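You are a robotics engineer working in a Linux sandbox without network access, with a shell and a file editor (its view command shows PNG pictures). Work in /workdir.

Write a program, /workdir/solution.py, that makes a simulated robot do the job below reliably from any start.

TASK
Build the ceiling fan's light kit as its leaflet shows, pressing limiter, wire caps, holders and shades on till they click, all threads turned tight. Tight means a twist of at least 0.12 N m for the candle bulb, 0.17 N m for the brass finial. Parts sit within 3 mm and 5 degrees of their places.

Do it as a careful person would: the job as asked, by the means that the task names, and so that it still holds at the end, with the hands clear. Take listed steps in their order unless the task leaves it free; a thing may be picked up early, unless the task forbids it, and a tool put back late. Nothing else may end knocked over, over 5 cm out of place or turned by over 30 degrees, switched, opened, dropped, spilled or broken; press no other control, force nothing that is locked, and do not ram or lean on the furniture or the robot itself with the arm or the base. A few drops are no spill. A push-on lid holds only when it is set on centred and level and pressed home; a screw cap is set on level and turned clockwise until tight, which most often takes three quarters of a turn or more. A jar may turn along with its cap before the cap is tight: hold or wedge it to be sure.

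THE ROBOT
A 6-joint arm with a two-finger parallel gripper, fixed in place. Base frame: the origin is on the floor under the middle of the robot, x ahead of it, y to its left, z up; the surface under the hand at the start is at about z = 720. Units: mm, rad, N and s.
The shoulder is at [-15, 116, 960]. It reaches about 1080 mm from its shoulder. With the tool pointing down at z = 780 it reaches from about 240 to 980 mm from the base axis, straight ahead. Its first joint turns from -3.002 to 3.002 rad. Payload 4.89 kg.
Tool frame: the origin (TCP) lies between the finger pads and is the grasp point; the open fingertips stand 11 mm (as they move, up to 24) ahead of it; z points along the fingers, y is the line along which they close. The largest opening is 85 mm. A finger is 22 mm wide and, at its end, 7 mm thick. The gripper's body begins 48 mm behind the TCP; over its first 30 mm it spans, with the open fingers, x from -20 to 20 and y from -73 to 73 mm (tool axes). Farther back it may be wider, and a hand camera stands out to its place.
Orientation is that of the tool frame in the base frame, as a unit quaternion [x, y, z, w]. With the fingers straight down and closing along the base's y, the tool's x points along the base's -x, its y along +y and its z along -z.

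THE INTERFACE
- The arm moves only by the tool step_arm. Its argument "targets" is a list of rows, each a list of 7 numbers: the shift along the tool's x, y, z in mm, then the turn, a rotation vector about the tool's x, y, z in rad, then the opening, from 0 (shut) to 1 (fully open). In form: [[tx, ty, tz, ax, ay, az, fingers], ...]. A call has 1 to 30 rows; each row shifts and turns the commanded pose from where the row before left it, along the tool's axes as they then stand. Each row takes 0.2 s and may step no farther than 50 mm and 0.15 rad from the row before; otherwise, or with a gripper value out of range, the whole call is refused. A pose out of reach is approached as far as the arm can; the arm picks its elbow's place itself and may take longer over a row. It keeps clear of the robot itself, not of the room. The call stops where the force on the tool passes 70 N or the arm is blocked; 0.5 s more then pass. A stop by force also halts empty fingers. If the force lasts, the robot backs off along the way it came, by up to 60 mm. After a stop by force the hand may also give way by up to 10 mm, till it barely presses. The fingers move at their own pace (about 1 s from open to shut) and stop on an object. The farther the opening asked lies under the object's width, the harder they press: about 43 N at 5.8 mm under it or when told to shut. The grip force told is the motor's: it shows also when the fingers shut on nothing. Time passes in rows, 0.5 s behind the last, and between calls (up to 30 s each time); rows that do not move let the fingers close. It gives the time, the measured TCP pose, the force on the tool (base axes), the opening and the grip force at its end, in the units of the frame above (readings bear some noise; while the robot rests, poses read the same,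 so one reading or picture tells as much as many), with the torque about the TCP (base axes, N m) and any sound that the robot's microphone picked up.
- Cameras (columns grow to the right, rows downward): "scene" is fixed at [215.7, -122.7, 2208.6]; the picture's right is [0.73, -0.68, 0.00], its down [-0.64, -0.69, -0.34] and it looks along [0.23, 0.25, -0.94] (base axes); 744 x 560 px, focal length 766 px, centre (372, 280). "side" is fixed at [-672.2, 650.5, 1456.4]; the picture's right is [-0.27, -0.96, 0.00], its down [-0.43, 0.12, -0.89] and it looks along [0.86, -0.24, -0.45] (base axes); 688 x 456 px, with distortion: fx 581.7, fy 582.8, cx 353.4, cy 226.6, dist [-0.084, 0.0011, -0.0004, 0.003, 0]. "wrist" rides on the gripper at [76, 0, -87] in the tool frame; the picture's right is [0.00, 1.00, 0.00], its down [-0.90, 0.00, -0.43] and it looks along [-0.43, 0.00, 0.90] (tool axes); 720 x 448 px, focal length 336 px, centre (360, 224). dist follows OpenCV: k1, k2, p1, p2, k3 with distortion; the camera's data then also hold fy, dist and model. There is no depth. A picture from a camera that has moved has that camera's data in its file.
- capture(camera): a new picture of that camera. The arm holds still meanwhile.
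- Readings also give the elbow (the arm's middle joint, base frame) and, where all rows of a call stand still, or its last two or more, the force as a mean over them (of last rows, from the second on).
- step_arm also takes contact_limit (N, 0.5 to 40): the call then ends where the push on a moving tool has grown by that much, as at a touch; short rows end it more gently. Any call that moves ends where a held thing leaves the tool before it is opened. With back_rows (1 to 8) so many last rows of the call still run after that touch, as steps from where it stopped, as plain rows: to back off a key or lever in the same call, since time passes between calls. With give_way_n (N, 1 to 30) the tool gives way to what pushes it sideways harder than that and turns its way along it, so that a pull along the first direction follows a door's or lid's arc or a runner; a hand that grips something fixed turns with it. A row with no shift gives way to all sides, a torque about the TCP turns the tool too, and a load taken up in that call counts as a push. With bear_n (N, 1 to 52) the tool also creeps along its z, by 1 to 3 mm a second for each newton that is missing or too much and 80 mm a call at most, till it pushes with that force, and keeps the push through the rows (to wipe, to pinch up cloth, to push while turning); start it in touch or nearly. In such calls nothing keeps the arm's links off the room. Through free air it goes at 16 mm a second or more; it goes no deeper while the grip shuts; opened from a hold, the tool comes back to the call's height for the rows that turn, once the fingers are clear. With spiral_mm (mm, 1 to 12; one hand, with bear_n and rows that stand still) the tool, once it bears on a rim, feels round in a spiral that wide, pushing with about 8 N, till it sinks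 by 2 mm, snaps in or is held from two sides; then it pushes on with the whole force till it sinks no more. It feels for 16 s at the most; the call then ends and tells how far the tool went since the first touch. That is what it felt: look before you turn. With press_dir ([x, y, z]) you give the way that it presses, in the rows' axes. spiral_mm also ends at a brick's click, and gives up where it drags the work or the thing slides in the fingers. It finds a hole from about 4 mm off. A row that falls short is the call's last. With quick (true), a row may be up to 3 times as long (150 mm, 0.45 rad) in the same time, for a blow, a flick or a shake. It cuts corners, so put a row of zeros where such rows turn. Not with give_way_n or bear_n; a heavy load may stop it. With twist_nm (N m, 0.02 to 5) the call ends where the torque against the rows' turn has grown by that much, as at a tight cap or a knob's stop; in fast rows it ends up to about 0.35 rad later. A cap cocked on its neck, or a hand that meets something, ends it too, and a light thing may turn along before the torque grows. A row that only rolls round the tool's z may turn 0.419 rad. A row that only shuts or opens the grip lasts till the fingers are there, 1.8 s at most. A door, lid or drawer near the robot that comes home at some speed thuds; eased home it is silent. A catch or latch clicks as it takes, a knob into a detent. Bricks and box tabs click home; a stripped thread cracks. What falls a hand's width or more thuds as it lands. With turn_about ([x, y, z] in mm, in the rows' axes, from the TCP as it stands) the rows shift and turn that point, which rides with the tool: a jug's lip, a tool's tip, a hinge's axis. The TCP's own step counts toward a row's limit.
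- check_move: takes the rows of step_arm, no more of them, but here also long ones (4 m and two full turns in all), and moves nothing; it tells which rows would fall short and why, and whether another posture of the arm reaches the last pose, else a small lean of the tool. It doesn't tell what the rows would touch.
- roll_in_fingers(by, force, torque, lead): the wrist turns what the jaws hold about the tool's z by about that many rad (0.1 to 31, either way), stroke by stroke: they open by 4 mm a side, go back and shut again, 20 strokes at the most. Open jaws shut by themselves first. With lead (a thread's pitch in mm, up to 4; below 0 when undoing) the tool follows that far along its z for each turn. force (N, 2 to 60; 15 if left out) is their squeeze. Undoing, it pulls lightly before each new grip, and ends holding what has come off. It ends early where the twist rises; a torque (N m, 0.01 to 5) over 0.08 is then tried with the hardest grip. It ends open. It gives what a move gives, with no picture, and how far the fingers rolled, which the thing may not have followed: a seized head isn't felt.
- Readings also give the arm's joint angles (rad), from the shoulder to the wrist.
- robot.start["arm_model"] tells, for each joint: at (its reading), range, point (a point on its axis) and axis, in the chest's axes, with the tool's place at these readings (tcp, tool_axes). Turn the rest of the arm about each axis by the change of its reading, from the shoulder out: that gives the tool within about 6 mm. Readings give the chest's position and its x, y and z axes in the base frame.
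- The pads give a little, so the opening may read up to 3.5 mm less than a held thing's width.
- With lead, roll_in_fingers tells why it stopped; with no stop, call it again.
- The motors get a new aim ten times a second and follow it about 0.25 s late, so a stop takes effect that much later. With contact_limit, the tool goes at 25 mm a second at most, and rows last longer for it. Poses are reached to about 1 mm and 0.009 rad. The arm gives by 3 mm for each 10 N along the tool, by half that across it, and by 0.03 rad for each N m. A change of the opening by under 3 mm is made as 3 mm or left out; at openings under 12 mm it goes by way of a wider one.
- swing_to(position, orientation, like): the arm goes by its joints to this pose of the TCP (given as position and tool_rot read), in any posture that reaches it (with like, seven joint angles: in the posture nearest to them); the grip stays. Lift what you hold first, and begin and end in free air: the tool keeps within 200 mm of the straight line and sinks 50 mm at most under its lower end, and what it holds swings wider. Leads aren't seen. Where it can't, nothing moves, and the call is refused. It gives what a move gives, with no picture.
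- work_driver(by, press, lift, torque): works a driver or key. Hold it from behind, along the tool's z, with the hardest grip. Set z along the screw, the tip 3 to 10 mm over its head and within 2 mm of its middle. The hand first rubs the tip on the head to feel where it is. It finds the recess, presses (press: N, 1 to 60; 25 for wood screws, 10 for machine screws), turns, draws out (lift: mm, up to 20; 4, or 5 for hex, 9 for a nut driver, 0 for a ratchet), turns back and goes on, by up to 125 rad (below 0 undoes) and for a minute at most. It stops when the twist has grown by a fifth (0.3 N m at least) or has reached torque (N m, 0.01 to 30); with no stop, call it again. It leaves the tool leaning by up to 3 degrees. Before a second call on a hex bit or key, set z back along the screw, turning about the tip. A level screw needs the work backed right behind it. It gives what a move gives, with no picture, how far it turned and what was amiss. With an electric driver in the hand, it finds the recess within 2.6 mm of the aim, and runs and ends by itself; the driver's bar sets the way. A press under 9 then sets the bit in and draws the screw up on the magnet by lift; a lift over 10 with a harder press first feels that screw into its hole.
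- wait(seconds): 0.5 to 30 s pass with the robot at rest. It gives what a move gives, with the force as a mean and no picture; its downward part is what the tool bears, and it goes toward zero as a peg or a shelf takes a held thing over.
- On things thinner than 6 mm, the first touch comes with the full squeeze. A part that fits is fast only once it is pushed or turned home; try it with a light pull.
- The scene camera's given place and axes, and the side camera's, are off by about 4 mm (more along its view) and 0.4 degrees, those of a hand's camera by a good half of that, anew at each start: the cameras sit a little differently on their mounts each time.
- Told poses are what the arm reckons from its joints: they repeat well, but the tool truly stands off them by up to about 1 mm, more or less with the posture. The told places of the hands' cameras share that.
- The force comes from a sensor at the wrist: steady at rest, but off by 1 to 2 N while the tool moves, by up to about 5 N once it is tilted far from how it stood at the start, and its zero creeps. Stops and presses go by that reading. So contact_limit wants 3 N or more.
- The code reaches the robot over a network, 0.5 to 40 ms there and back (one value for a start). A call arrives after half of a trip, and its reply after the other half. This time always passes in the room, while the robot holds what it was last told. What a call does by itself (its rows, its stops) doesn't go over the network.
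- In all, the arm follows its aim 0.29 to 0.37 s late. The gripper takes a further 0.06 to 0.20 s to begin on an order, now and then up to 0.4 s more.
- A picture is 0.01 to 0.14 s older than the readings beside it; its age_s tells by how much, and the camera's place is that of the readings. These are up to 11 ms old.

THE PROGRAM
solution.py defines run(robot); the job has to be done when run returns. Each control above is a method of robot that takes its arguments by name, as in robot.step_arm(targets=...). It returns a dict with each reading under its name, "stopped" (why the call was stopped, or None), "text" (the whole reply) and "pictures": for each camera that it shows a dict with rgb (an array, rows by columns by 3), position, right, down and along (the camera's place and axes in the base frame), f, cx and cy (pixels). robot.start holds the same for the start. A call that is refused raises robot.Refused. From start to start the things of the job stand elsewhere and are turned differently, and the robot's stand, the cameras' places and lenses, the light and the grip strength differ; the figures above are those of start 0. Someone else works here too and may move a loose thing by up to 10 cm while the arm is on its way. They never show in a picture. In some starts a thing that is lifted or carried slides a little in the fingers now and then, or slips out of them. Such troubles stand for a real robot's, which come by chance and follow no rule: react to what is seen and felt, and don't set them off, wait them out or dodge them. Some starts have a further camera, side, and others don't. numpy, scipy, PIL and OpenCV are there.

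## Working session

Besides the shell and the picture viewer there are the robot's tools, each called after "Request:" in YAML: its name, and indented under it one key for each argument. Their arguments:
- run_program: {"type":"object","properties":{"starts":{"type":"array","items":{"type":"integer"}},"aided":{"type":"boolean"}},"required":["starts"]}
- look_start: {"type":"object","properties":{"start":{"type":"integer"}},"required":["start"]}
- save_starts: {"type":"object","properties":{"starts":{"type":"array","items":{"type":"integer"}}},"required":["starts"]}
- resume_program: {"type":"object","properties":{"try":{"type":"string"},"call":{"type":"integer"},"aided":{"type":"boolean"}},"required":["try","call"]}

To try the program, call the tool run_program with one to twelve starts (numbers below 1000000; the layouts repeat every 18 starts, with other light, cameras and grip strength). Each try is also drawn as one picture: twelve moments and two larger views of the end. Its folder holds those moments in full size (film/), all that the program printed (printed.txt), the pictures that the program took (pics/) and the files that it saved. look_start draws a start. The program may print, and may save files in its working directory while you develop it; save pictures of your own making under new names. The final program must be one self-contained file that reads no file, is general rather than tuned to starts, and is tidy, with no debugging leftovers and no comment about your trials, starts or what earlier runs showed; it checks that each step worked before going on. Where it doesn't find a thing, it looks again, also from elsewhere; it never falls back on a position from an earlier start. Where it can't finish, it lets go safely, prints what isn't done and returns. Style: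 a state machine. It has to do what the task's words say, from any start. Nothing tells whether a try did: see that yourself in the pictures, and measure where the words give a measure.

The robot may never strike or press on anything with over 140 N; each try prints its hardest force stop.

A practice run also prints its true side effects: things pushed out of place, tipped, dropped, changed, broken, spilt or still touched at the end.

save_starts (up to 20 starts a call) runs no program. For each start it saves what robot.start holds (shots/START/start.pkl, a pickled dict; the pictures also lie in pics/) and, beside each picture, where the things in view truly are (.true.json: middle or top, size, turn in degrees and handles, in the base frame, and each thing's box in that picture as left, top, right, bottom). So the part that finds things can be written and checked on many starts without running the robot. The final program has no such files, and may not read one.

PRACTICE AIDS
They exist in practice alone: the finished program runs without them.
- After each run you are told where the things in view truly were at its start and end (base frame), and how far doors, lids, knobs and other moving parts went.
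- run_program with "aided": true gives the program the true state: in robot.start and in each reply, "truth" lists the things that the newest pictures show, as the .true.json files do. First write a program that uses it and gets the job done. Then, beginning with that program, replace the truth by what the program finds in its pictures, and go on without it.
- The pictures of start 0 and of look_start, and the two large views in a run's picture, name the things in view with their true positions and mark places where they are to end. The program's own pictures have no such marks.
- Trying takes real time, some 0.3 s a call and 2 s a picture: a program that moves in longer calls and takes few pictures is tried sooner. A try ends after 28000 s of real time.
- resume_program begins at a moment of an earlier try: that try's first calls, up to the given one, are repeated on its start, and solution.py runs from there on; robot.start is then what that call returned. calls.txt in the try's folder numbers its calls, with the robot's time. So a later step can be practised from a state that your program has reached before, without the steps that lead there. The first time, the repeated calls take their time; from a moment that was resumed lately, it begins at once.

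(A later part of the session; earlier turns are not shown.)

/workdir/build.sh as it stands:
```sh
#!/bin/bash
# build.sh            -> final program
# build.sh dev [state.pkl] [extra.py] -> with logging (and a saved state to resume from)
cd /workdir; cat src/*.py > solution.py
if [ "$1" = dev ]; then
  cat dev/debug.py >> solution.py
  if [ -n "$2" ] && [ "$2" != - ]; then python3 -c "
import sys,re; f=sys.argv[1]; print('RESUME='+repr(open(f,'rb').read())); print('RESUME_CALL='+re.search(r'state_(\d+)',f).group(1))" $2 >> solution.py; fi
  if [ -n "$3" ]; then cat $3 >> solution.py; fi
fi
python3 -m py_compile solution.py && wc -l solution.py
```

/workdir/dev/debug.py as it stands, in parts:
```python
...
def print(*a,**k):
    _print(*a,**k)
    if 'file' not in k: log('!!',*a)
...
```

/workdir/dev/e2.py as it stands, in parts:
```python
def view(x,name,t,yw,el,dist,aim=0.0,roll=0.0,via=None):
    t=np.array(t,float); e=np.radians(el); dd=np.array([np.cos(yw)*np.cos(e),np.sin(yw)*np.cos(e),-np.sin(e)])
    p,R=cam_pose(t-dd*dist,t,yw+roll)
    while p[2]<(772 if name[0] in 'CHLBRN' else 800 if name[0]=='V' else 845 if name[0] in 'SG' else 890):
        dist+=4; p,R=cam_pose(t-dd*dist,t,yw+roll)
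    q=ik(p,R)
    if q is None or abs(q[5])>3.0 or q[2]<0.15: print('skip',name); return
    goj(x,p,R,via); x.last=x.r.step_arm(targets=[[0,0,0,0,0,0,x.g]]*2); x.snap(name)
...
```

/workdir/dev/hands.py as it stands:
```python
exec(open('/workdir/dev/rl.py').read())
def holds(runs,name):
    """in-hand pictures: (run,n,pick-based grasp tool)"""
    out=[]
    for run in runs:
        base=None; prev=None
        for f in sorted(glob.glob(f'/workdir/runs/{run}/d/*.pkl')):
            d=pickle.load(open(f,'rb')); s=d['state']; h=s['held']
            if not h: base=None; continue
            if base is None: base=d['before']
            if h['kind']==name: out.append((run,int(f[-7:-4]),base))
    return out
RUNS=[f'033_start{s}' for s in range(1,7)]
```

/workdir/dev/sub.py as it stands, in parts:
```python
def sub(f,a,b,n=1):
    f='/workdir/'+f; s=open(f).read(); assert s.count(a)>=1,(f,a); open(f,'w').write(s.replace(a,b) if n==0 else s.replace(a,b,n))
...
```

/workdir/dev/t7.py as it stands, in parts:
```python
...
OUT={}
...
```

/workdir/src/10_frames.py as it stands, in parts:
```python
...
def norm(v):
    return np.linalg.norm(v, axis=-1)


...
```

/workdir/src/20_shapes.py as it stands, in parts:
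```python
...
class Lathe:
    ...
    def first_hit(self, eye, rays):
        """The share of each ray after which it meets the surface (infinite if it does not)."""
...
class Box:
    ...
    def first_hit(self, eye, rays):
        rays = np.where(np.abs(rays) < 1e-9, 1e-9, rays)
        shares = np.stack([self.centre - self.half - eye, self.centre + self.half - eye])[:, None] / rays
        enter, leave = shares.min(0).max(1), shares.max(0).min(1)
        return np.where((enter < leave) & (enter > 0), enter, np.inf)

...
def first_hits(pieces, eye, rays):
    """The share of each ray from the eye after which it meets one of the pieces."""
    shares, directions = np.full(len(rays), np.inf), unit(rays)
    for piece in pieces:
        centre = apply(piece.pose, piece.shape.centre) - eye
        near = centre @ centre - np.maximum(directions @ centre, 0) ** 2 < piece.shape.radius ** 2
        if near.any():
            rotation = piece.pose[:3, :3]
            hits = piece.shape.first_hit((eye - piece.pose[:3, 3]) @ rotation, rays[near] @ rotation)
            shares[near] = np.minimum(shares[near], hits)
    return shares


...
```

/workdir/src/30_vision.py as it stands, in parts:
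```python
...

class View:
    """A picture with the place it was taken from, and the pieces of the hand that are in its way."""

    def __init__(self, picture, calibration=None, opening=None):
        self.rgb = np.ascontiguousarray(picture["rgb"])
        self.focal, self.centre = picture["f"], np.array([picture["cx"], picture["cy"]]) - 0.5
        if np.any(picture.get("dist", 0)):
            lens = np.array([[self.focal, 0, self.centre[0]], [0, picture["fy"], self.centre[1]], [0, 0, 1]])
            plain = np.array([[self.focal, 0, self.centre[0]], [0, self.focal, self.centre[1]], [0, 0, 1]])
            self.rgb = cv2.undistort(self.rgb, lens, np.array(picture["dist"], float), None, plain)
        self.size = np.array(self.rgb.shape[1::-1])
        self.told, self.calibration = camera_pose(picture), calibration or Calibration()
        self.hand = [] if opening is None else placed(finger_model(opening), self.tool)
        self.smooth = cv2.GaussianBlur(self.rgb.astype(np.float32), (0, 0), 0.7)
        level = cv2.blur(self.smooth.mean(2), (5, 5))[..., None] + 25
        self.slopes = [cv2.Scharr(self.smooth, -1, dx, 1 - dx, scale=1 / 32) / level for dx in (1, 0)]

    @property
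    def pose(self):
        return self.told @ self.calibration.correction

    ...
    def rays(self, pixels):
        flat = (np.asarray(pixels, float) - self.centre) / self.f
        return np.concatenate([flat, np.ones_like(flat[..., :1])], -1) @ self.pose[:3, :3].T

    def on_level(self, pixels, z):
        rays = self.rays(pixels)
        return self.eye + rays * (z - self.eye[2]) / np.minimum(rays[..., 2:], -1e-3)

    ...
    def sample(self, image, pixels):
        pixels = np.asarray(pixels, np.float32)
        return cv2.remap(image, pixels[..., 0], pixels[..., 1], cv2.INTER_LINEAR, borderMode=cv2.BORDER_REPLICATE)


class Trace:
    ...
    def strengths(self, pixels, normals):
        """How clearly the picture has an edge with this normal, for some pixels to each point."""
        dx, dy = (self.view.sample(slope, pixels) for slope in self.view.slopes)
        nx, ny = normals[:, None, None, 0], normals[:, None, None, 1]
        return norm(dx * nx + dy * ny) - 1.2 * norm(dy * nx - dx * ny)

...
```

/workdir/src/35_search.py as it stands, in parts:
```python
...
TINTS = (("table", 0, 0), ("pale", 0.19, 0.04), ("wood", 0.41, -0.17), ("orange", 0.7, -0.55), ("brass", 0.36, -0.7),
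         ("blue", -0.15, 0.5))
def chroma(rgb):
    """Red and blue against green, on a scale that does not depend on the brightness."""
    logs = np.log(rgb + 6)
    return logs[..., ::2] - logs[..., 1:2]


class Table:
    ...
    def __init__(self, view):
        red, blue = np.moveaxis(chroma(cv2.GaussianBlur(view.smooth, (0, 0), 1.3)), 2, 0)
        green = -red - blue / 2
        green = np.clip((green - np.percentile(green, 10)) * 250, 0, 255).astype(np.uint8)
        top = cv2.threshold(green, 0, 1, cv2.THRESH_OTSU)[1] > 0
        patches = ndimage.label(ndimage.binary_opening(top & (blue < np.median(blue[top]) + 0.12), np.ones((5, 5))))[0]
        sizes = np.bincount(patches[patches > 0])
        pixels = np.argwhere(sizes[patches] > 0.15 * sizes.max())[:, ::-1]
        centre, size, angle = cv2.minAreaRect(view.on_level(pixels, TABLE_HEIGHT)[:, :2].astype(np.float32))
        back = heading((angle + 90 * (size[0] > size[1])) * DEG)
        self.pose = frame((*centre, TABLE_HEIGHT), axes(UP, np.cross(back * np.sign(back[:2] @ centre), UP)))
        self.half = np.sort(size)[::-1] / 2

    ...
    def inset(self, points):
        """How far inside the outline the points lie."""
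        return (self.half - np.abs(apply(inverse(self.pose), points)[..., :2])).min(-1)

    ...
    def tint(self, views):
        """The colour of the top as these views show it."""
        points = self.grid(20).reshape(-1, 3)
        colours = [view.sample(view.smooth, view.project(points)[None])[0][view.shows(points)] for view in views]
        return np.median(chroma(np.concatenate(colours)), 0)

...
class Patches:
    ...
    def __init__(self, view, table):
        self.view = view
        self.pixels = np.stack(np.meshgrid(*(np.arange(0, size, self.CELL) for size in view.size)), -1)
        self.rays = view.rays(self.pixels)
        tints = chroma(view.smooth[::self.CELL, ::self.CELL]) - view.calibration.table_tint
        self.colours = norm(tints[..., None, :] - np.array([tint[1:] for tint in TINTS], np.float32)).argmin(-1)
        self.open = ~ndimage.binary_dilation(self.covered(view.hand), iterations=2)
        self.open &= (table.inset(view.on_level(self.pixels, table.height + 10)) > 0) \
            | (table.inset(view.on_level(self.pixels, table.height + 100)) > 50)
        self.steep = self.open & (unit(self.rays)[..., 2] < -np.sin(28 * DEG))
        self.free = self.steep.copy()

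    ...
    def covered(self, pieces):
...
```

```bash
cd /workdir && cat src/70_job.py; cat dev/debug.py; free -m; nproc
```

```text
# --------------------------------------------------------------------------------------- state machine

MOST_SETBACKS, MOST_PLANS = 8, 20


@dataclass(eq=False)
class Seat:
    """One step of the leaflet: a part of this kind at this place on the fitter."""
    kind: Kind
    place: np.ndarray
    part: Thing = None
    slant: np.ndarray = field(default_factory=lambda: np.zeros(3))
    fixed: bool = False
    done: bool = False
    clicks: int = 0
    plans: int = 0
    misses: int = 0
    pushes: int = 0
    setbacks: int = 0

    @property
    def askew(self):
        """Whether the part has to be pushed level before it can be pressed on."""
        return isinstance(self.kind.fixing, Snap) and self.kind.fixing.rim and norm(self.slant) > 5 * DEG


class Job(Operator):
    """The states of the job. Each does one step and returns the next state."""

    def __init__(self, robot):
        super().__init__(robot)
        self.seats = []
        self.seat = Seat(FITTER, np.zeros(3))
        self.part = self.goal = self.seat_pose = None
        self.jams = 0

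    def run(self):
        state = self.survey
        while state:
            try:
                state = state()
            except (Setback, self.robot.Refused) as trouble:
                print(f"{self.seat.kind.name}: {trouble}")
                self.seat.setbacks += 1
                state = self.recover if self.seat.setbacks <= MOST_SETBACKS + 3 else self.report

    # ---- finding things

    def scan(self, shift):
        """Takes pictures all over the part of the table that the arm reaches."""
        table, views = self.world.table, []
        for row, depth in enumerate((110 + shift, 370 + shift)):
            for along in np.arange(-2, 3)[::(-1) ** row] * 240 + shift:
                target = apply(table.pose, np.array([along, depth - table.half[1], 0]))
                angles = [(tilt * DEG, bearing(-target) + shift / 150) for tilt in (13, 20, 27, 34, 41, 48)]
                if self.go_to_look(target, 440, angles):
                    views.append(self.picture())
        return views

    def circle_fitter(self):
        """Takes close pictures of the fitter from all sides."""
        target, front, views = self.world.fitter.place[:3, 3] + UP * 75, bearing(-self.world.table.pose[:3, 1]), []
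        for azimuth, tilt in ((0, 40), (-70, 20), (-130, 38), (-170, 15), (130, 15), (80, 40), (0, 5)):
            angles = [(share * tilt * DEG, front + (azimuth + turn) * DEG) for share in (1, 0.6) for turn in (0, 20, -20)]
            if any(self.go_to_look(target, distance, angles) for distance in (260, 300, 350)):
                views.append(self.picture())
        return views

    def survey(self):
        """Finds the fitter, calibrates the wrist camera on it, and then finds all else."""
        world, table = self.world, self.world.table
        world.things = []
        views = self.scan(shift=40 * self.seat.setbacks % 130)
        self.calibration.table_tint = table.tint(views)
        world.search((LEAFLET, FITTER), [Patches(view, table) for view in views], most_views=1)
        if world.missing(FITTER):
            raise Setback("it is not to be seen")
        close = self.circle_fitter()
        if len(close) < 4:
            raise Setback("it cannot be seen from enough sides")
        table.pose[2, 3] = calibrate(close, FITTER.pieces, world.fitter.place)[2, 3]
        world.things = []
        world.search(SEARCH_ORDER, [Patches(view, table) for view in views + close])
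        if world.missing(FITTER):
            raise Setback("it is no longer where it was seen")
        fitter = world.fitter.place
        self.seats = [Seat(kind, place) for kind in BUILD_ORDER
                      for place in sorted(kind.mount.places, key=lambda place: -norm(apply(fitter, place)[:2]))]
        return self.search

    def search(self):
        """Looks for lost things round their last places, and for what is still missing all over the table."""
        world = self.world
        for thing in [thing for thing in world.things if thing.lost]:
            patches = []
            for turn, tilt in ((0, 13), (80, 22), (-80, 22), (0, 40)):
                angles = [((tilt + more) * DEG, bearing(-thing.middle) + turn * DEG) for more in (0, 10, 20, 30)]
                if thing.lost and self.go_to_look(thing.place[:3, 3], 430, angles):
                    patches.append(self.look())
                    world.search([thing.kind] * thing.lost, patches)
        for shift in (0, 110):
            if any(world.missing(kind) > 0 for kind in (FITTER, self.seat.kind)) or not self.seat.plans \
                    and any(world.missing(kind) > 0 for kind in SEARCH_ORDER):
                world.search(SEARCH_ORDER, [world.review(view) for view in self.scan(shift)])
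        if world.fitter.lost:
            raise Setback("the fitter is not to be seen")
        world.things = [thing for thing in world.things if not thing.lost]
        if not (world.held or self.seat.part or world.all(self.seat.kind)):
            self.seat.setbacks += MOST_SETBACKS // 2
            raise Setback("it is not to be seen")
        return self.carry if world.held else self.choose

    # ---- moving parts

    def choose(self):
        """Decides on the next step, and on the part and the grasp for it."""
        if all(seat.done for seat in self.seats):
            return self.inspect
        self.seat = seat = next(seat for seat in self.seats if not seat.done)
        if seat.plans >= MOST_PLANS:
            return self.give_up
        if not seat.plans:
            seat.clicks = self.arm.clicks
        seat.plans += 1
        if seat.part and not self.world.fitter.lost:
            if seat.fixed:
                return self.check
            return self.screw if isinstance(seat.kind.fixing, Thread) else self.level if seat.askew else self.snap
        if any(thing.lost for thing in self.world.things) or not self.world.all(seat.kind):
            return self.search
        self.part, self.grasp, self.goal = next_move(self.world, self.arm.aim, seat.kind, seat.place)
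        return self.fetch

    def fetch(self):
        """Comes down to the part in two stages, looking at it before each, and takes it."""
        part, grasp, rest = self.part, self.grasp, self.part.rest
        planned = self.planner().pick_pose(part, grasp)
        lead_in = -planned[:3, 2] * LEAD_IN
        self.travel(self.planner().hover(shifted(planned, lead_in)))
        for close in (False, True):
            if close:
                self.arm.grip(grasp.opening)
                self.creep(shifted(self.planner().pick_pose(part, grasp), lead_in))
            self.look(part)
            tool = self.planner().pick_pose(part, grasp)
            change = difference(planned, tool)
            if part.lost or part.rest is not rest or norm(change[:3]) > 12 or norm(change[3:]) > 0.3 \
                    or self.planner(part).access(tool, grasp, part.kind) < -1:
                self.withdraw()
                return self.choose
        self.take(part, grasp)
        self.jams = 0
        return self.carry

    def carry(self):
        """Brings the part over its seat, and on down to just above it."""
        kind, mount = self.seat.kind, self.seat.kind.mount
        self.seat_pose = self.planner().seating(kind, self.grasp, self.seat.place) if self.goal == "seat" else None
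        if self.seat_pose is None:
            return self.park
        planned = self.over_seat()
        self.travel(self.planner().hover(planned, self.load))
        self.look_at_fitter()
        self.check_way_to_seat(planned)
        self.travel(self.planner().hover(self.over_seat(), self.load))
        self.creep(self.over_seat())
        return self.insert

    def over_seat(self):
        """The pose of the tool with the part just clear over its seat."""
        return shifted(self.world.fitter.place @ self.seat_pose @ self.grasp.tool, UP * self.seat.kind.mount.clear)

    def check_way_to_seat(self, planned):
        kind, over = self.seat.kind, self.over_seat()
        if norm(difference(planned, over)[:3]) > 25 \
                or self.planner().access(shifted(over, -UP * kind.mount.clear), self.grasp, kind, kind.mount.clear) < -2:
            raise Setback("the way to the seat is not as planned")

    def park(self):
        """Puts the part down at a free place."""
        part, handy = self.world.held, self.goal != "aside"
        new = self.planner().parking(part, self.grasp, handy) or self.planner().parking(part, self.grasp, False)
        if not new:
            raise Setback("there is no place to put the part down")
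        self.travel(self.planner().hover(shifted(new.pose @ self.grasp.tool, UP * LIFT), self.load))
        self.look()
        tool = new.pose @ self.grasp.tool
        if self.planner().access(tool, self.grasp, part.kind) < -2 \
                or distances(self.planner().pieces, apply(new.pose, part.kind.outline), 10).min() < 8:
            raise Setback("the place to put the part down is no longer free")
        self.creep(shifted(tool, UP * 12))
        if self.feel(shifted(tool, -UP * 2)) > 9:
            raise Setback("the part met something on its way down")
        self.world.things.append(new)
        self.release()
        return self.choose

    def insert(self):
        """Lines the part up with its seat by sight, and lowers it until it rests there."""
        seat, mount, fitter = self.seat, self.seat.kind.mount, self.world.fitter
        for _ in range(3):
            planned = self.arm.aim
            self.look_at_fitter()
            self.check_way_to_seat(planned)
            change = difference(planned, self.over_seat())
            self.run_through(between(planned, self.over_seat(), 5, 0.05))
            if norm(change[:3]) < 1.5 and norm(change[3:]) < 0.03:
                break
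        at_rest = shifted(self.over_seat(), -UP * mount.clear)
        if not self.lower(at_rest, mount):
            self.jams += 1
            self.goal = "seat" if self.jams < 3 else "handy"
            raise Setback("it does not go into its seat")
        if isinstance(seat.kind.fixing, Snap) and seat.kind.fixing.held:
            self.press(seat.clicks, at_rest[2, 3] - (mount.rest - mount.home) - 3)
        seat.part, seat.fixed = Thing(seat.kind, self.seat_pose), not seat.kind.fixing or self.arm.clicks > seat.clicks
        fitter.parts.append(seat.part)
        self.release()
        return self.choose

    # ---- fastening

    def come_over(self, point, opening, closed, spare=0.0):
        """Brings the upright hand over the part on its seat. Returns the pose that puts the fingertips at this point,
        which is given from the part's foot along the fitter's axes."""
        def tool():
            return fitter.place @ shifted(on_part, seat.part.place[:3, 3])

        seat, fitter = self.seat, self.world.fitter
        planned = self.planner(seat.part).from_above(apply(fitter.place, seat.part.place[:3, 3] + point), opening, closed, spare)
        on_part = shifted(inverse(fitter.place) @ planned, -seat.part.place[:3, 3])
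        if seat.misses:
            self.look_from_aside()
            self.find_part()
            self.travel(self.planner().hover(planned))
            self.look_at_fitter()
        else:
            self.travel(self.planner().hover(planned))
            self.find_part()
        if norm(difference(planned, tool())[:2]) > 15:
            raise Setback("the fitter is not where it was")
        top = max(seat.kind.height + 30 * norm(seat.slant), seat.kind.mount.entry - seat.part.place[2, 3])
        above = UP * (top - point[2] + 12)
        self.arm.grip(opening)
        self.creep(shifted(tool(), above))
        self.look_at_fitter()
        self.arm.go(shifted(tool(), above))
        return tool()

    def find_part(self):
        """Makes sure that the part is on its seat, and notes how high it stands. Returns its pose on the fitter."""
        def best_fit(tilts):
            guesses = [fitter.place @ frame(seat.place + UP * z, spin(tilt) @ seat.part.place[:3, :3])
                       for z in np.arange(mount.home, mount.rest + mount.binds, 3.5) for tilt in tilts]
            return max((fit_pose([view], seat.kind.pieces, guess, ON_SEAT, screens) for guess in guesses), key=score_of)

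        seat, fitter, mount = self.seat, self.world.fitter, self.seat.kind.mount
        view = self.look_at_fitter().view
        screens = self.world.screens(fitter) + fitter.without(seat.part).pieces
        fit = best_fit([np.zeros(3)])
        if fit.score < (LEAST_SCORE if seat.fixed else SURE_SCORE):
            askew = best_fit([heading(turn) * tilt * DEG for turn in all_round(8) for tilt in (8, 16)])
            fit = askew if askew.score > fit.score + 0.1 else fit
        if fit.count < 12:
            raise Setback("its seat is hidden")
        pose = inverse(fitter.place) @ fit.pose
        if fit.score < LEAST_SCORE or norm(pose[:2, 3] - seat.place[:2]) > 4:
            seat.misses += 1
            if seat.misses < 3:
                raise Setback("it is not to be seen on its seat")
            fitter.parts.remove(seat.part)
            seat.part, seat.slant, seat.misses = None, np.zeros(3), 0
            raise Setback("it is not on its seat")
        seat.part.place = frame(seat.place + UP * pose[2, 3], seat.part.place[:3, :3])
        seat.slant, seat.misses = pose[:3, 2] * (1, 1, 0), 0
        return pose

    def look_from_aside(self):
        """Takes the camera to where it sees the part on its seat at a slant, each time from another side."""
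        target = apply(self.world.fitter.place, self.seat.part.middle)
        azimuth = bearing(-target) + ((self.seat.setbacks + 1) % 3 - 1) * 55 * DEG
        self.go_to_look(target, 280, [(tilt * DEG, azimuth) for tilt in (38, 28, 18, 8)])

    def snap(self):
        """Presses the part on with the fingertips until it clicks."""
        seat, snap = self.seat, self.seat.kind.fixing
        tool = self.come_over(unit(seat.place) * snap.aside + UP * snap.top, snap.opening, snap.opening)
        if seat.askew:
            self.withdraw()
            return self.choose
        if self.feel(shifted(tool, -UP * 5)) > 10 + seat.kind.height - snap.top:
            raise Setback("it stands too high to be pressed on")
        seat.fixed = self.press(seat.clicks, tool[2, 3] - (seat.part.place[2, 3] - seat.kind.mount.home) - 14)
        self.leave(UP * LIFT * 1.4)
        if not seat.fixed:
            raise Setback("it did not click")
        return self.check

    def level(self):
        """Pushes down the high side of a part that hangs askew."""
        seat, rim, slant = self.seat, self.seat.kind.fixing.rim, self.seat.slant
        tool = self.come_over(UP * seat.kind.height - unit(slant) * rim, 0, 0)
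        if seat.askew and slant @ seat.slant > 0:
            self.feel(tool)
            height, push = self.arm.pose[2, 3], min(1.5 * rim * norm(seat.slant) + 2.5 * seat.pushes, 17)
            self.move(between(self.arm.aim, shifted(self.arm.pose, -UP * push), 2), rest=3)
            self.ease_off()
            seat.pushes = seat.pushes + 1 if self.arm.pose[2, 3] > height - 2 else 0
        self.leave(UP * LIFT)
        seat.fixed = self.arm.clicks > seat.clicks
        self.arm.grip(FULL_OPENING)
        self.find_part()
        return self.choose

    def screw(self):
        """Screws the part on and turns it tight."""
        kind, thread = self.seat.kind, self.seat.kind.fixing
        tool = self.come_over(UP * thread.tips, kind.grip.width + PLAY + 3, kind.grip.width, spare=2.0)
        if self.feel(tool, step=2.5) > 3:
            raise Setback("the fingers met something on their way round it")
        travel = kind.mount.rest - kind.mount.home
        self.seat.fixed = self.run_in(thread, travel / thread.pitch + 2.5) and self.tighten(thread)
        self.arm.grip(kind.grip.width + PLAY + 3)
        self.leave(UP * LIFT)
        if not self.seat.fixed:
            raise Setback("it is not tight")
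        return self.check

    def check(self):
        """Looks whether the part sits at its place."""
        seat = self.seat
        home = seat.place + UP * seat.kind.mount.home
        target = apply(self.world.fitter.place, seat.part.middle)
        if seat.setbacks or norm((self.arm.pose[:3, 3] - target)[:2]) > 40:
            self.look_from_aside()
        self.arm.grip(FULL_OPENING)
        pose = self.find_part()
        if norm(pose[:3, 3] - home) > 3.5 or angle_between(pose[:3, 2], UP) > 5 * DEG:
            seat.fixed = not seat.kind.fixing
            raise Setback("it does not sit at its place")
        seat.part.place, seat.done = frame(home, seat.part.place[:3, :3]), True
        return self.choose

    # ---- trouble and the end

    def withdraw(self):
        """Backs off to where the hand can travel."""
        if self.planner().rise_needed(self.arm.aim, self.load) > 0:
            self.leave(UP * LIFT * 2 if self.world.held else -self.arm.aim[:3, 2] * LEAD_IN)

    def recover(self):
        self.withdraw()
        if self.seat.setbacks > MOST_SETBACKS:
            return self.give_up
        if not self.seats:
            return self.survey
        if self.world.held:
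            return self.search if self.world.fitter.lost else self.carry
        return self.choose

    def give_up(self):
        if self.world.held:
            self.goal = "aside"
            self.park()
        return self.report

    def inspect(self):
        """Leaves the hand clear above the finished kit."""
        target = self.world.fitter.place[:3, 3] + UP * 120
        self.go_to_look(target, 380, [(tilt * DEG, bearing(-target)) for tilt in (25, 13)])
        self.look(self.world.fitter)
        return self.report

    def report(self):
        undone = [seat.kind.name for seat in self.seats if not seat.done] if self.seats else ["all of the kit"]
        print("Not done: " + ", ".join(undone) if undone else "The light kit is built.")


def run(robot):
    Job(robot).run()


# ======== dev only
import pickle,time as _time,os
np.set_printoptions(precision=1,suppress=True,linewidth=200)
LOG=open('log.txt','w'); _T0=_time.time(); CUR={'n':0,'job':None,'calls':0}
def log(*a):
    j=CUR['job']; print(f"[{j.arm.reading.get('time',0):.0f}s c{CUR['calls']} p{CUR['n']}]" if j else '',*a,file=LOG,flush=True)
def d6(c): return np.array2string(np.r_[c[:3],c[3:]/DEG])
def snapshot(j):
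    th=lambda t:dict(kind=t.kind.name,place=t.place,rest=t.rest,parts=[th(p) for p in t.parts],seen=t.seen_from,lost=t.lost)
    w=j.world
    return dict(table=(w.table.pose,w.table.half),things=[th(t) for t in w.things],held=w.held and th(w.held),grasp=j.grasp and (j.grasp.tool,j.grasp.width),cal=dict(vars(j.calibration),told_mounts=[j.calibration.told_mount]),
                seats=[(s.kind.name,s.place,s.part is not None,s.done,s.fixed) for s in j.seats],aim=j.arm.aim,width=j.arm.width,taken=getattr(j,'taken',None) and j.taken.tool)
def restore(j,d):
    KN={k.name:k for k in SEARCH_ORDER}
    def th(t):
        k=KN[t['kind']]; r=next((r for r in list(k.rests)+[IN_RACK] if np.allclose(r,t['rest'])),t['rest'])
        return Thing(k,t['place'],r,[th(p) for p in t['parts']],t['seen'],t['lost'])
    w=j.world; w.table.pose,w.table.half=d['table']; w.things=[th(t) for t in d['things']]; vars(j.calibration).update(d['cal']); w.held=d['held'] and th(d['held']); j.grasp=j.taken=d['grasp'] and Grasp(*d['grasp'])
    j.seats=[Seat(KN[n],p,fixed=x[0] if x else f,done=f) for n,p,h,f,*x in d['seats']]
    for s,(n,p,h,f,*x) in zip(j.seats,d['seats']):
        if h: s.part=next(q for q in w.fitter.parts if q.kind is s.kind and norm(q.place[:2,3]-p[:2])<1)
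class Spy:
    def __init__(s,r): s.r=r; s.start=r.start; s.Refused=r.Refused
    def __getattr__(s,name):
        def call(**k):
            r=getattr(s.r,name)(**k); CUR['calls']+=1
            if name!='capture': CUR['move']=CUR['calls']; CUR.setdefault('tw',[]).append(r['wrist_torque'][2])
            if name!='capture' and (r.get('stopped') or 'heard' in r['text'] or name=='roll_in_fingers' or 'bear_n' in k):
                extra=[l for l in r['text'].split('\n') if not l.startswith(('time','position','tool_rot','force','wrist_torque','opening','grip_force','joint angles','elbow','chest','joints allow','truth','mean force'))]
                log('  ',name,{a:b for a,b in k.items() if a not in('targets','press_dir')},r['position'],'F',r['force'],'o',r['opening'],' | '.join(extra).replace("the commanded pose now lies on the row's line, as far along as the tool got",'')[:260])
            if name=='capture': CUR['pic']=r['pictures']['wrist']; CUR['truth']=r.get('truth')
            return r
        return call
def wrap(cls,name,after=None,before=None):
    f=getattr(cls,name)
    def g(self,*a,**k):
        b=before(self,*a,**k) if before else None
        r=f(self,*a,**k)
        if after: after(self,r,b,*a,**k)
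        return r
    g.__name__=name; setattr(cls,name,g)
LIMIT,MAXSET=9999,99
class DevStop(BaseException): pass
def _state(name):
    def before(j):
        log(name.upper(),j.seat.kind.name,f'real {_time.time()-_T0:.0f}s')
        if _time.time()-_T0>LIMIT or j.seat.setbacks>MAXSET: log('DEV STOP'); raise DevStop
        if name=='choose': pickle.dump(snapshot(j),open(f"state_{CUR['move']}.pkl",'wb'))
    wrap(Job,name,before=before)
for _n in 'survey search choose fetch carry park insert snap level screw check recover give_up inspect'.split(): _state(_n)
wrap(Job,'choose',after=lambda j,r,b:r.__name__=='fetch' and log('   plan',j.part.kind.name,j.part.middle,j.goal,'w',round(j.grasp.width),'lean',round(angle_between((j.part.pose@j.grasp.tool)[:3,2],-UP)/DEG)))
def _pic(j,view,b):
    os.makedirs('d',exist_ok=True); CUR['n']+=1; p=dict(CUR['pic']); p['rgb']=cv2.imencode('.png',p['rgb'])[1]
    pickle.dump(dict(pic=p,tool=j.arm.pose,opening=j.arm.opening,truth=CUR['truth'],state=snapshot(j),before=b),open(f"d/{CUR['n']:03d}.pkl",'wb'))
wrap(Operator,'picture',after=_pic,before=lambda j:j.grasp and j.grasp.tool)
_fit=fit_pose; FITS=[]
def fit_pose(*a,**k):
    f=_fit(*a,**k); FITS.append(f); return f
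TN={'finial':'brass finial','fitter':'fan light fitter','cover':'hub cover','holder':'shade holder','bulb':'candle bulb','shade':'glass shade','wire cap':'wire cap'}
def vs_truth(kind,pose,R=np.eye(3)):
    m=apply(pose,kind.middle); c=[t for t in CUR.get('truth') or [] if t['name']==TN.get(kind.name)]
    if not c: return ''
    t=min(c,key=lambda t:norm(t['centre']-m)); return f"truth-est {(t['centre']-m)@R} tilt {t['tilt']}/{angle_between(pose[:3,2],UP)/DEG:.0f}"
def _mg(j,r,old,view):
    t=view.tool; a,b=inverse(old),inverse(j.grasp.tool)
    log('   in hand: origin moved (tool axes)',d6(difference(a,b)),'still %.2f slid %.2f'%(FITS[0].score,max(f.score for f in FITS[1:])),FITS[0].count,'SLID' if j.taken is j.grasp else '',vs_truth(j.world.held.kind,t@b,t[:3,:3]))
wrap(Operator,'measure_grasp',before=lambda j,v:(FITS.clear(),j.grasp.tool)[1],after=_mg)
def _rv(w,r,old,view,wanted=None):
    if wanted in old: log('   saw',wanted.kind.name,'LOST' if wanted.lost else d6(difference(old[wanted][0],wanted.place)),getattr(wanted,'_s',''),vs_truth(wanted.kind,wanted.pose))
    for t in w.things:
        if t not in old: log('   NEW',t.kind.name,t.middle)
        elif t is not wanted and (t.lost!=old[t][2] or norm(t.middle-old[t][1])>6): log('   other',t.kind.name,'LOST' if t.lost else 'moved',old[t][1],t.middle,getattr(t,'_s',''))
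wrap(World,'review',before=lambda w,v,wanted=None:{t:(t.place,t.middle,t.lost) for t in w.things},after=_rv)
def _ms(w,r,b,guesses,*a,**k):
    f=max(FITS,key=lambda f:f.score); guesses[0]._s=f'score {f.score:.2f} n{f.count}'
wrap(World,'measure',before=lambda *a,**k:FITS.clear(),after=_ms)
wrap(Operator,'feel',after=lambda j,r,b,*a,**k:log('   feel short',round(r,1),'F',j.arm.reading['force']))
wrap(Operator,'ease_off',before=lambda j:j.arm.reading['force'][2]>8 and CUR.get('lv') and log('   pushed',j.arm.pose[:3,3],j.arm.reading['force']))
wrap(Job,'level',before=lambda j:CUR.update(lv=1),after=lambda j,r,b:CUR.update(lv=0))
_ti=Operator.tighten
def _tighten(j,thread):
    CUR['tw']=[]; r=_ti(j,thread); log('   twists',CUR['tw'],r); return r
Operator.tighten=_tighten
_leave=Operator.leave
def _lv(j,step):
    if j.world.held and j.world.held is not CUR.get('ref') and BIAS:
        CUR['ref']=j.world.held; g=j.grasp; j.arm.follow([],rest=1); v=j.picture(); j.grasp=g; v.hand=v.hand[:11]; t=v.tool; k=j.world.held.kind
        f=_fit([v],placed(k.pieces,inverse(g.tool)),t,(3,1,3,.02,.06,.05),placed(finger_model(j.arm.opening-2.5),t),along=t[:3,:3]); m=apply(inverse(g.tool),k.middle)
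        log('   BIAS at grip: middle',apply(inverse(t)@f.pose,m)-m,'turn',difference(np.eye(4),inverse(t)@f.pose)[3:]/DEG,'expected middle',m,'opening',j.arm.opening,round(f.score,2))
    if not j.world.held: CUR['ref']=None
    _leave(j,step)
Operator.leave=_lv; BIAS=False
_rt=Operator.run_through
def _run_through(j,poses,rest=1):
    try: _rt(j,poses,rest)
    except Setback:
        log('   residual',d6(difference(j.arm.pose,poses[-1])),'goal',poses[-1][:3,3],np.round(solve_arm([poses[-1]])[0][0],2).tolist(),j.arm.reading['text'].replace('\n',' | ')[:900]); raise
Operator.run_through=_run_through
_fp=Job.find_part
wrap(Operator,'look_at_fitter',after=lambda j,r,b:CUR.update(nf=len(FITS)))
def _find(j):
    s=j.seat
    try: return _fp(j)
    finally:
        n=max(len(FITS)-CUR.get('nf',0),1); f=max(FITS[-n:],key=lambda f:f.score); p=inverse(j.world.fitter.place)@f.pose
        log('   part off home',p[:3,3]-s.place-UP*s.kind.mount.home,'tilt',round(angle_between(p[:3,2],UP)/DEG,1),n,round(float(f.score),2),f.count,vs_truth(s.kind,f.pose))
Job.find_part=_find
_print=print
def print(*a,**k):
    _print(*a,**k)
    if 'file' not in k: log('!!',*a)
RESUME=None
def run(robot):
    start=robot.start
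    if RESUME and start['time']>1:
        d=pickle.loads(RESUME); j=Job.__new__(Job); j.robot=Spy(robot); j.arm=Arm(j.robot); j.calibration=Calibration(); j.world=World(Table.__new__(Table)); j.grasp=None
        j.seat=Seat(FITTER,np.zeros(3)); j.part=j.goal=j.seat_pose=None; j.clicks=j.jams=0; restore(j,d); j.arm.aim=d['aim']; j.survey=j.choose; CUR['calls']=CUR['move']=RESUME_CALL
    else: j=Job(Spy(robot))
    CUR['job']=j
    try: j.run()
    except DevStop: _print('dev stop')
    log('END real',round(_time.time()-_T0))
               total        used        free      shared  buff/cache   available
Mem:            3984         360        3164          13         687        3623
Swap:              0           0           0
2
```

```bash
cd /workdir && cat dev/sub.py dev/t7.py dev/rl.py; ls runs | tail -30; du -sh runs; df -h /workdir | tail -1
```

```text
def sub(f,a,b,n=1):
    f='/workdir/'+f; s=open(f).read(); assert s.count(a)>=1,(f,a); open(f,'w').write(s.replace(a,b) if n==0 else s.replace(a,b,n))
def between(f,a,b,new):
    f='/workdir/'+f; s=open(f).read(); i=s.index(a); j=s.index(b,i+1) if b else len(s); open(f,'w').write(s[:i]+new+s[j:])
exec(open('dev/dlib.py').read())
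OUT={}
for s in map(int,sys.argv[1:]):
    d,V,T=load(s); t0=time.time(); table=Table(View(d['scene'])); cal=V[0].calibration; S=[v for v in V if v.tag=='survey']; cal.table_tint=table.tint(S)
    W=World(table); PP=[Patches(v,table) for v in S]; W.search([LEAFLET,FITTER],PP,most_views=1); a=[t.kind.name for t in W.things]
    F=W.fitter; C=[v for v in V if v.tag=='cal']; F.place=calibrate(C,F.model,F.place); table.pose[2,3]=F.place[2,3]
    W.things=[]; PP=[Patches(v,table) for v in V]; W.search(SEARCH_ORDER,PP)
    err=[min([norm(np.array(t['centre'][:2])-x.middle[:2]) for x in W.all(NAMES[t['name']])] or [999]) for t in T]
    yaw=[t['yaw'] for t in T if 'fitter' in t['name']][0]
    print(s,a,'missing',[(k.name,W.missing(k)) for k in SEARCH_ORDER if W.missing(k)],'maxerr',round(max(err),1),'yaw',round(bearing(W.fitter.place[:3,0])/DEG-yaw,1),'up',[t.kind.name for t in W.things if t.upright and t.kind.grip and t.kind.grip.leans],round(time.time()-t0,1))
    OUT[s]=(table.pose,table.half,[(t.kind.name,t.place,t.rest) for t in W.things])
    t0=time.time(); before=[t.middle for t in W.things]
    for i,v in enumerate(V):
        W.review(v); l=[t.kind.name for t in W.things if t.lost]
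        if l: print('   lost',i,l)
    print('   review',round((time.time()-t0)/len(V),2),'moved',round(max(norm(a-t.middle) for a,t in zip(before,W.things)),1),len(W.things))
pickle.dump(OUT,open('dev/worlds.pkl','wb'))
exec(open('/workdir/dev/dlib.py').read())
KN={k.name:k for k in SEARCH_ORDER}
def th(t):
    k=KN[t['kind']]; r=next((r for r in list(k.rests)+[IN_RACK] if np.allclose(r,t['rest'])),t['rest'])
    return Thing(k,t['place'],r,[th(p) for p in t['parts']],t['seen'],t['lost'])
def world_of(s):
    w=World(Table.__new__(Table)); w.table.pose,w.table.half=s['table']; w.things=[th(t) for t in s['things']]; w.held=s['held'] and th(s['held']); return w
def pic(run,n):
    run=glob.glob(f'/workdir/runs/{run}*')[0]
    d=pickle.load(open(f'{run}/d/{n:03d}.pkl','rb')); s=d['state']; cal=Calibration(); vars(cal).update(s['cal'])
    p=dict(d['pic']); p['rgb']=cv2.imdecode(p['rgb'],-1); v=View(p,cal,d['opening']); w=world_of(s)
    g=s['grasp'] and Grasp(*s['grasp']); return v,w,g,d
def zoomed(v,items,centre,half=60,scale=4,screens=()):
    c=np.round(v.project(centre)).astype(int); x0,y0=np.clip(c-half,0,v.size-2*half)
    crop=(x0,y0,x0+2*half,y0+2*half)
    return overlay(v,items,scale,screens,crop)
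023_start8
023_start9
024_start0
025_start0
026_start0
027_start0
028_start0
029_start0
030_start0
031_start0
032_start0
033_start1
033_start2
033_start3
033_start4
033_start5
033_start6
034_start6
035_start6
036_start6
037_start6
038_start6
039_start6
040_start6
041_start10
041_start12
041_start18
041_start7
041_start8
041_start9
2.6G	runs
/dev/vda        252G  4.1G   78G   5% /
```

```bash
cd /workdir && cat dev/dlib.py; cp dev/worlds.pkl dev/worlds_keep.pkl; ./build.sh; /usr/bin/time -v python3 dev/t7.py 1 2>&1 | egrep "Maximum res|^[0-9]|review|lost|Error"
```

```text
import pickle,glob,sys,time,os
for f in sorted(glob.glob('/workdir/src/[1-9]*.py')): exec(compile(open(f).read(),f,'exec'))
def load(s,run='023'):
    d=pickle.load(open(f'/workdir/runs/{run}_start{s}/survey.pkl','rb')); cal=Calibration()
    for p in d['pics']: cal.told_mounts.append(inverse(p['tool'])@camera_pose(p))
    V=[View(p,cal,p['opening']) for p in d['pics']]
    for v,p in zip(V,d['pics']): v.tag=p['tag']
    T={(t['name'],tuple(t['centre'])):t for p in d['pics'] for t in p['truth']}
    return d,V,list(T.values())
def overlay(view,items,scale=2,screens=(),crop=None):
    im=cv2.resize(view.rgb[...,::-1],None,fx=scale,fy=scale,interpolation=cv2.INTER_CUBIC)
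    for pieces,pose in items:
        t=Trace(view,pieces,pose,screens)
        if not len(t): continue
        px,n=t.drawn(pose); o,w=t.match(pose,2.0); g=w*np.exp(-(o/0.9)**2)
        for q,a in zip(px,g): cv2.circle(im,tuple(np.round((q+0.5)*scale*4-2).astype(int)),4,(0,255,0) if a>0.4 else (0,0,255),-1,cv2.LINE_AA,2)
    if crop is not None: im=im[crop[1]*scale:crop[3]*scale,crop[0]*scale:crop[2]*scale]
    return im
def tile(ims,cols,name='/workdir/v/m.png'):
    h=max(i.shape[0] for i in ims); w=max(i.shape[1] for i in ims); out=np.zeros((h*((len(ims)+cols-1)//cols),w*cols,3),np.uint8)
    for k,i in enumerate(ims): out[k//cols*h:k//cols*h+i.shape[0],k%cols*w:k%cols*w+i.shape[1]]=i
    cv2.imwrite(name,out)

np.set_printoptions(precision=2,suppress=True,linewidth=160)
NAMES={'fan light fitter':FITTER,'hub cover':COVER,'shade holder':HOLDER,'candle bulb':BULB,'glass shade':SHADE,'wire cap':CAP}
def loadcal(s):
    d,V,T=load(s); c=V[0].calibration; c.correction,c.zoom,P=pickle.load(open('/workdir/dev/cals.pkl','rb'))[s]
    table=Table(View(d['scene'])); table.pose[2,3]=P[2,3]
    A=[]
    for v in V[:10]:
        g=table.grid(20).reshape(-1,3); g=g[v.shows(g)]; A.append(chroma(v.sample(v.smooth,v.project(g)[None])[0]))
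    c.table_tint=np.median(np.concatenate(A),0)
    return d,V,T,table,P
1982 solution.py
```

```bash
cd /workdir && cat > dev/mem.py <<'E'
import resource,sys
sys.argv=['x']+sys.argv[1:]
src=open('dev/t7.py').read().replace("pickle.dump(OUT,open('dev/worlds.pkl','wb'))","")
exec(open('dev/dlib.py').read()); print('after import',resource.getrusage(0).ru_maxrss//1024)
exec(src.replace("exec(open('dev/dlib.py').read())",""))
print('peak MB',resource.getrusage(0).ru_maxrss//1024)
E
python3 dev/mem.py 1
```

```text
after import 87
1 ['leaflet', 'fitter'] missing [] maxerr 1.7 yaw 0.3 up [] 7.4
   review 0.44 moved 3.2 20
peak MB 453
```

```bash
cd /workdir && python3 - <<'E'
exec(open('dev/sub.py').read())
sub('src/30_vision.py','''class View:
    """A picture with the place it was taken from, and the pieces of the hand that are in its way."""
''','''class View:
    """A picture with the place it was taken from, and the pieces of the hand that are in its way."""

    SLOPE_UNIT = np.float32(1 / 8000)
''')
sub('src/30_vision.py','''        self.smooth = cv2.GaussianBlur(self.rgb.astype(np.float32), (0, 0), 0.7)
        level = cv2.blur(self.smooth.mean(2), (5, 5))[..., None] + 25
        self.slopes = [cv2.Scharr(self.smooth, -1, dx, 1 - dx, scale=1 / 32) / level for dx in (1, 0)]

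''','''        smooth = self.smooth()
        level = (cv2.blur(smooth.mean(2), (5, 5))[..., None] + 25) * self.SLOPE_UNIT
        self.slopes = [np.round(cv2.Scharr(smooth, -1, dx, 1 - dx, scale=1 / 32) / level).astype(np.int16) for dx in (1, 0)]

    def smooth(self, blur=0.7):
        return cv2.GaussianBlur(self.rgb.astype(np.float32), (0, 0), blur)

''')
sub('src/30_vision.py','dx, dy = (self.view.sample(slope, pixels) for slope in self.view.slopes)','dx, dy = (self.view.sample(slope, pixels) * View.SLOPE_UNIT for slope in self.view.slopes)')
sub('src/35_search.py','chroma(cv2.GaussianBlur(view.smooth, (0, 0), 1.3))','chroma(view.smooth(1.5))')
sub('src/35_search.py','view.sample(view.smooth, view','view.sample(view.smooth(), view')
sub('src/35_search.py','''        self.pixels = np.stack(np.meshgrid(*(np.arange(0, size, self.CELL) for size in view.size)), -1)
        self.rays = view.rays(self.pixels)
        tints = chroma(view.smooth[::self.CELL, ::self.CELL]) - view.calibration.table_tint
        self.colours = norm(tints[..., None, :] - np.array([tint[1:] for tint in TINTS], np.float32)).argmin(-1)
        self.open = ~ndimage.binary_dilation(self.covered(view.hand), iterations=2)
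        self.open &= (table.inset(view.on_level(self.pixels, table.height + 10)) > 0) \\
            | (table.inset(view.on_level(self.pixels, table.height + 100)) > 50)
''','''        pixels = np.stack(np.meshgrid(*(np.arange(0, size, self.CELL) for size in view.size)), -1)
        self.rays = view.rays(pixels).astype(np.float32)
        tints = chroma(view.smooth()[::self.CELL, ::self.CELL]) - view.calibration.table_tint
        self.colours = np.uint8(norm(tints[..., None, :] - np.float32([tint[1:] for tint in TINTS])).argmin(-1))
        self.open = ~ndimage.binary_dilation(self.covered(view.hand), iterations=2)
        self.open &= (table.inset(view.on_level(pixels, table.height + 10)) > 0) \\
            | (table.inset(view.on_level(pixels, table.height + 100)) > 50)
''')
sub('src/20_shapes.py','''        near = centre @ centre - np.maximum(directions @ centre, 0) ** 2 < piece.shape.radius ** 2
        if near.any():
            rotation = piece.pose[:3, :3]
            hits = piece.shape.first_hit((eye - piece.pose[:3, 3]) @ rotation, rays[near] @ rotation)
            shares[near] = np.minimum(shares[near], hits)
''','''        near = np.flatnonzero(centre @ centre - np.maximum(directions @ centre, 0) ** 2 < piece.shape.radius ** 2)
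        for first in range(0, len(near), 4000):
            some, rotation = near[first:first + 4000], piece.pose[:3, :3]
            hits = piece.shape.first_hit((eye - piece.pose[:3, 3]) @ rotation, rays[some] @ rotation)
            shares[some] = np.minimum(shares[some], hits)
''')
sub('dev/dlib.py','v.smooth,','v.smooth(),')
E
python3 dev/mem.py 1 2
```

```text
after import 87
1 ['leaflet', 'fitter'] missing [] maxerr 1.7 yaw 0.3 up [] 7.8
   review 0.45 moved 3.2 20
2 ['leaflet', 'fitter'] missing [] maxerr 1.7 yaw 0.6 up [] 7.6
   review 0.4 moved 3.6 20
peak MB 302
```

```bash
cd /workdir && python3 dev/mem.py 1 | tail -1; cat dev/lg.sh; cat runs/041_start18/printed.txt | tail; sed -n 1,200p runs/041_start18/log.txt | tail -60 | cut -c1-260
```

```text
peak MB 271
#!/bin/bash
# compact log: lg.sh run [from] [to]
cat /workdir/runs/$1*/log.txt | sed -n "${2:-1},${3:-9999}p" | grep -vE "CHOOSE|contact_limit" | sed -E 's/ real [0-9]+s//; s/origin moved \(tool axes\) //; s/scores \[ *([0-9]+)[ 0-9]*\]/s\1/; s/ +/ /g; s/\[ /[/g; s/ \]/]/g; s/step_arm //; s/truth-est/te/; s/-0\.([] ])/0\1/g; s/^\[[0-9]+s (c[0-9]+ p[0-9]+)\]/\1/; s/expected middle/exp/' | cut -c1-${W:-170}
wire cap: the part slipped out of the fingers
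wire cap: it is not to be seen
wire cap: it is not to be seen
dev stop
[158s c76 p25] FETCH wire cap real 726s
[164s c78 p26]    saw wire cap [-0.6  1.2  0.1  0.  -0.  -2. ] score 0.60 n34 truth-est [-0.2  0.7 -0.5] tilt 96/96
[170s c81 p27]    saw wire cap [ 0.2  0.4  0.2  0.  -0.   1.1] score 0.63 n47 truth-est [-0.4  0.2 -0.7] tilt 96/96
[175s c83 p27]    feel short 0.5 F [1.0, 0.3, -0.9]
[179s c85 p27] CARRY wire cap real 741s
[188s c88 p27]    in hand: origin moved (tool axes) [ 0.1  0.   0.1 -0.   0.  -0. ] still 0.83 slid 0.85 22  truth-est [ 0.  -0.3  0.7] tilt 0/0
[188s c88 p28]    saw fitter [ 0.2  0.2  0.2  0.3  0.  -0. ] score 0.60 n736 truth-est [-0.3  0.1 -1.1] tilt 0/0
[195s c90 p28] INSERT wire cap real 757s
[195s c91 p28]    in hand: origin moved (tool axes) [0. 0. 0. 0. 0. 0.] still 0.08 slid 0.14 22  truth-est [-0.1  0.3  0.5] tilt 0/1
[195s c91 p29]    saw fitter [-0.2 -0.7 -0.1 -0.2  0.1 -0. ] score 0.58 n770 truth-est [-0.1  0.5 -1. ] tilt 0/0
[196s c93 p29]    step_arm {'contact_limit': 4} [513.3, 363.6, 821.1] F [3.4, 0.9, 0.0] o 12.2 stopped in row 12: the force on the tool changed by as much as was asked; 
[201s c94 p29]    feel short 7.1 F [3.0, 0.5, -0.1]
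[204s c96 p29] CHOOSE wire cap real 767s
[204s c96 p29] SNAP wire cap real 767s
[209s c98 p30]    saw fitter [ 0.2  0.1 -0.4  0.  -0.2  0. ] score 0.69 n959 truth-est [-0.1  0.5 -0.6] tilt 0/0
[209s c98 p30]    part off home [-0.  -0.3  1.3] tilt 0.2 2 0.83 52 truth-est [0.3 0.2 0.2] tilt 0/0
[215s c101 p31]    saw fitter [ 0.  -0.1 -0.1  0.   0.1  0. ] score 0.70 n645 truth-est [-0.2  0.5 -0.5] tilt 0/0
[217s c103 p31]    step_arm {'contact_limit': 4} [512.2, 341.2, 843.2] F [0.0, 0.1, 1.4] o 0.0 stopped in row 10: the force on the tool changed by as much as was asked; 
[219s c103 p31]    feel short 5.2 F [0.0, 0.1, 1.4]
[219s c104 p31]    step_arm {'bear_n': 24} [512.7, 341.3, 841.6] F [-3.0, -1.5, 23.9] o 0.0 heard: snap
[224s c106 p31] CHECK wire cap real 784s
[226s c108 p32]    saw fitter [-0.1  0.1  0.3 -0.1 -0.  -0. ] score 0.69 n956 truth-est [-0.1  0.4 -0.8] tilt 0/0
[226s c108 p32]    other holder LOST [557.4 104.9 730.2] [557.4 104.9 730.2] score 0.53 n101
[226s c108 p32]    part off home [-0.2  0.2  1.5] tilt 0.5 2 0.8 53 truth-est [-0.  -0.6 -1.2] tilt 0/0
[226s c108 p32] CHOOSE wire cap real 787s
[226s c108 p32] SEARCH wire cap real 787s
[234s c110 p33]    other holder moved [557.4 104.9 730.2] [556.8 105.  730.5] score 0.53 n101
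[234s c110 p33] CHOOSE wire cap real 792s
[234s c110 p33]    plan wire cap [408.3 210.7 727.5] handy w 14 lean 0
[234s c110 p33] FETCH wire cap real 792s
[238s c112 p34]    saw wire cap [-0.  -0.3 -0.1  0.  -0.1  0.9] score 0.63 n44 truth-est [ 0.7  0.6 -0.4] tilt 96/96
[246s c115 p35]    saw wire cap [ 0.2  0.1  0.3 -0.   0.1 -0.5] score 0.68 n76 truth-est [ 0.5  0.4 -0.7] tilt 96/96
[250s c117 p35]    feel short -0.5 F [0.3, -0.4, -0.8]
[254s c119 p35] CARRY wire cap real 807s
[254s c119 p35] PARK wire cap real 807s
[261s c121 p35]    in hand: origin moved (tool axes) [-0.2 -0.  -0.1  0.  -0.  -0. ] still 0.82 slid 0.80 63  truth-est [-0.4  0.4  0.3] tilt 96/96
[266s c123 p36]    step_arm {'contact_limit': 4} [49.6, 652.8, 745.8] F [1.2, -0.1, -0.2] o 14.0 stopped in row 11: the force on the tool changed by as much as was asked; 
[270s c124 p36]    feel short 2.0 F [1.7, -0.1, -0.3]
[274s c126 p36] CHOOSE wire cap real 826s
[274s c126 p36]    plan wire cap [ 48.9 652.2 727.4] seat w 14 lean 36
[274s c126 p36] FETCH wire cap real 826s
[278s c128 p37]    saw wire cap [-0.4  0.4  0.1  0.  -0.  -1. ] score 0.65 n34 truth-est [ 0.6 -0.5 -0.5] tilt 96/96
[285s c131 p38]    saw wire cap [ 0.   0.2  0.2 -0.   0.   0.8] score 0.65 n48 truth-est [ 0.5 -0.8 -0.7] tilt 96/96
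[290s c133 p38]    feel short 0.1 F [1.1, 0.5, -0.1]
[294s c135 p38] CARRY wire cap real 841s
[304s c138 p38]    in hand: origin moved (tool axes) [ 0.8 -0.   0.4  0.   0.2 -0. ] still 0.63 slid 0.82 22  truth-est [0.  0.5 0.4] tilt 1/0
[304s c138 p39]    saw fitter [-0.1  0.   0.1 -0.1  0.2 -0. ] score 0.57 n721 truth-est [-0.3  0.3 -0.9] tilt 0/0
[305s c140 p39]    step_arm {'contact_limit': 6} [461.7, 310.7, 874.9] F [0.8, 0.7, 1.3] o 0.0 stopped in row 6: the held thing left the tool; the commanded pose is now the measured one
[309s c141 p39] !! wire cap: the part slipped out of the fingers
[309s c141 p39] RECOVER wire cap real 857s
[311s c142 p39] CHOOSE wire cap real 859s
[311s c142 p39] SEARCH wire cap real 859s
[412s c190 p62] !! wire cap: it is not to be seen
[412s c190 p62] RECOVER wire cap real 938s
[412s c190 p62] CHOOSE wire cap real 938s
[412s c190 p62] SEARCH wire cap real 938s
[494s c230 p82] !! wire cap: it is not to be seen
[494s c230 p82] RECOVER wire cap real 1006s
[494s c230 p82] DEV STOP
[494s c230 p82] END real 1006
```

```bash
cd /workdir && sed -n 125,146p runs/041_start18/calls.txt | cut -c1-200; ls runs/041_start18; cat dev/slides.py
```

```text
125 271.5 s step_arm
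126 273.9 s step_arm
127 278.3 s step_arm
128 278.5 s capture
129 280.8 s step_arm
130 284.8 s step_arm
131 285.0 s capture
132 286.4 s step_arm
133 289.8 s step_arm
134 291.3 s step_arm
135 293.7 s step_arm
136 300.7 s step_arm
137 303.5 s step_arm
138 303.6 s capture
139 305.3 s step_arm
140 307.6 s step_arm
141 309.0 s step_arm
142 311.0 s step_arm
143 317.8 s step_arm
144 318.8 s step_arm
145 318.9 s capture
146 324.6 s step_arm
calls.txt
d
film
film.png
log.txt
pics
printed.txt
solution.py
state_107.pkl
state_109.pkl
state_126.pkl
state_142.pkl
state_189.pkl
state_35.pkl
state_58.pkl
state_59.pkl
state_76.pkl
state_96.pkl
exec(open('/workdir/dev/hands.py').read())
TN={'finial':'brass finial','cover':'hub cover','holder':'shade holder','bulb':'candle bulb','shade':'glass shade','wire cap':'wire cap','limiter':'wattage limiter'}
np.set_printoptions(precision=1)
runs=sorted(os.path.basename(p) for a in sys.argv[1:] for p in glob.glob(f'/workdir/runs/{a}*'))
for name in TN:
    K=KN[name]; E=[]
    for run,n,G in holds(runs,name):
        d=pickle.load(open(f'/workdir/runs/{run}/d/{n:03d}.pkl','rb')); t=d['tool']; P=t@inverse(G); m=apply(P,K.middle)
        c=[q for q in d['truth'] or [] if q['name']==TN[name]]
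        if not c: continue
        q=min(c,key=lambda q:norm(q['centre']-m)); e=(q['centre']-m)@t[:3,:3]; dt=q['tilt']-angle_between(P[:3,2],UP)/DEG
        if norm(e)>60: continue
        E.append(np.r_[e,dt])
        if norm(e)>3.2 or abs(dt)>2.5: print('  ',run,n,name,e,'tilt',q['tilt'],round(dt,1),'down in tool',-t[2,:3])
    if E: print(name,len(E),'mean',np.mean(E,0),'sd',np.std(E,0))
```

```bash
cd /workdir && cat dev/x.py && ./build.sh dev - dev/x.py
```

```text
LIMIT=9000; MAXSET=6
2112 solution.py
```

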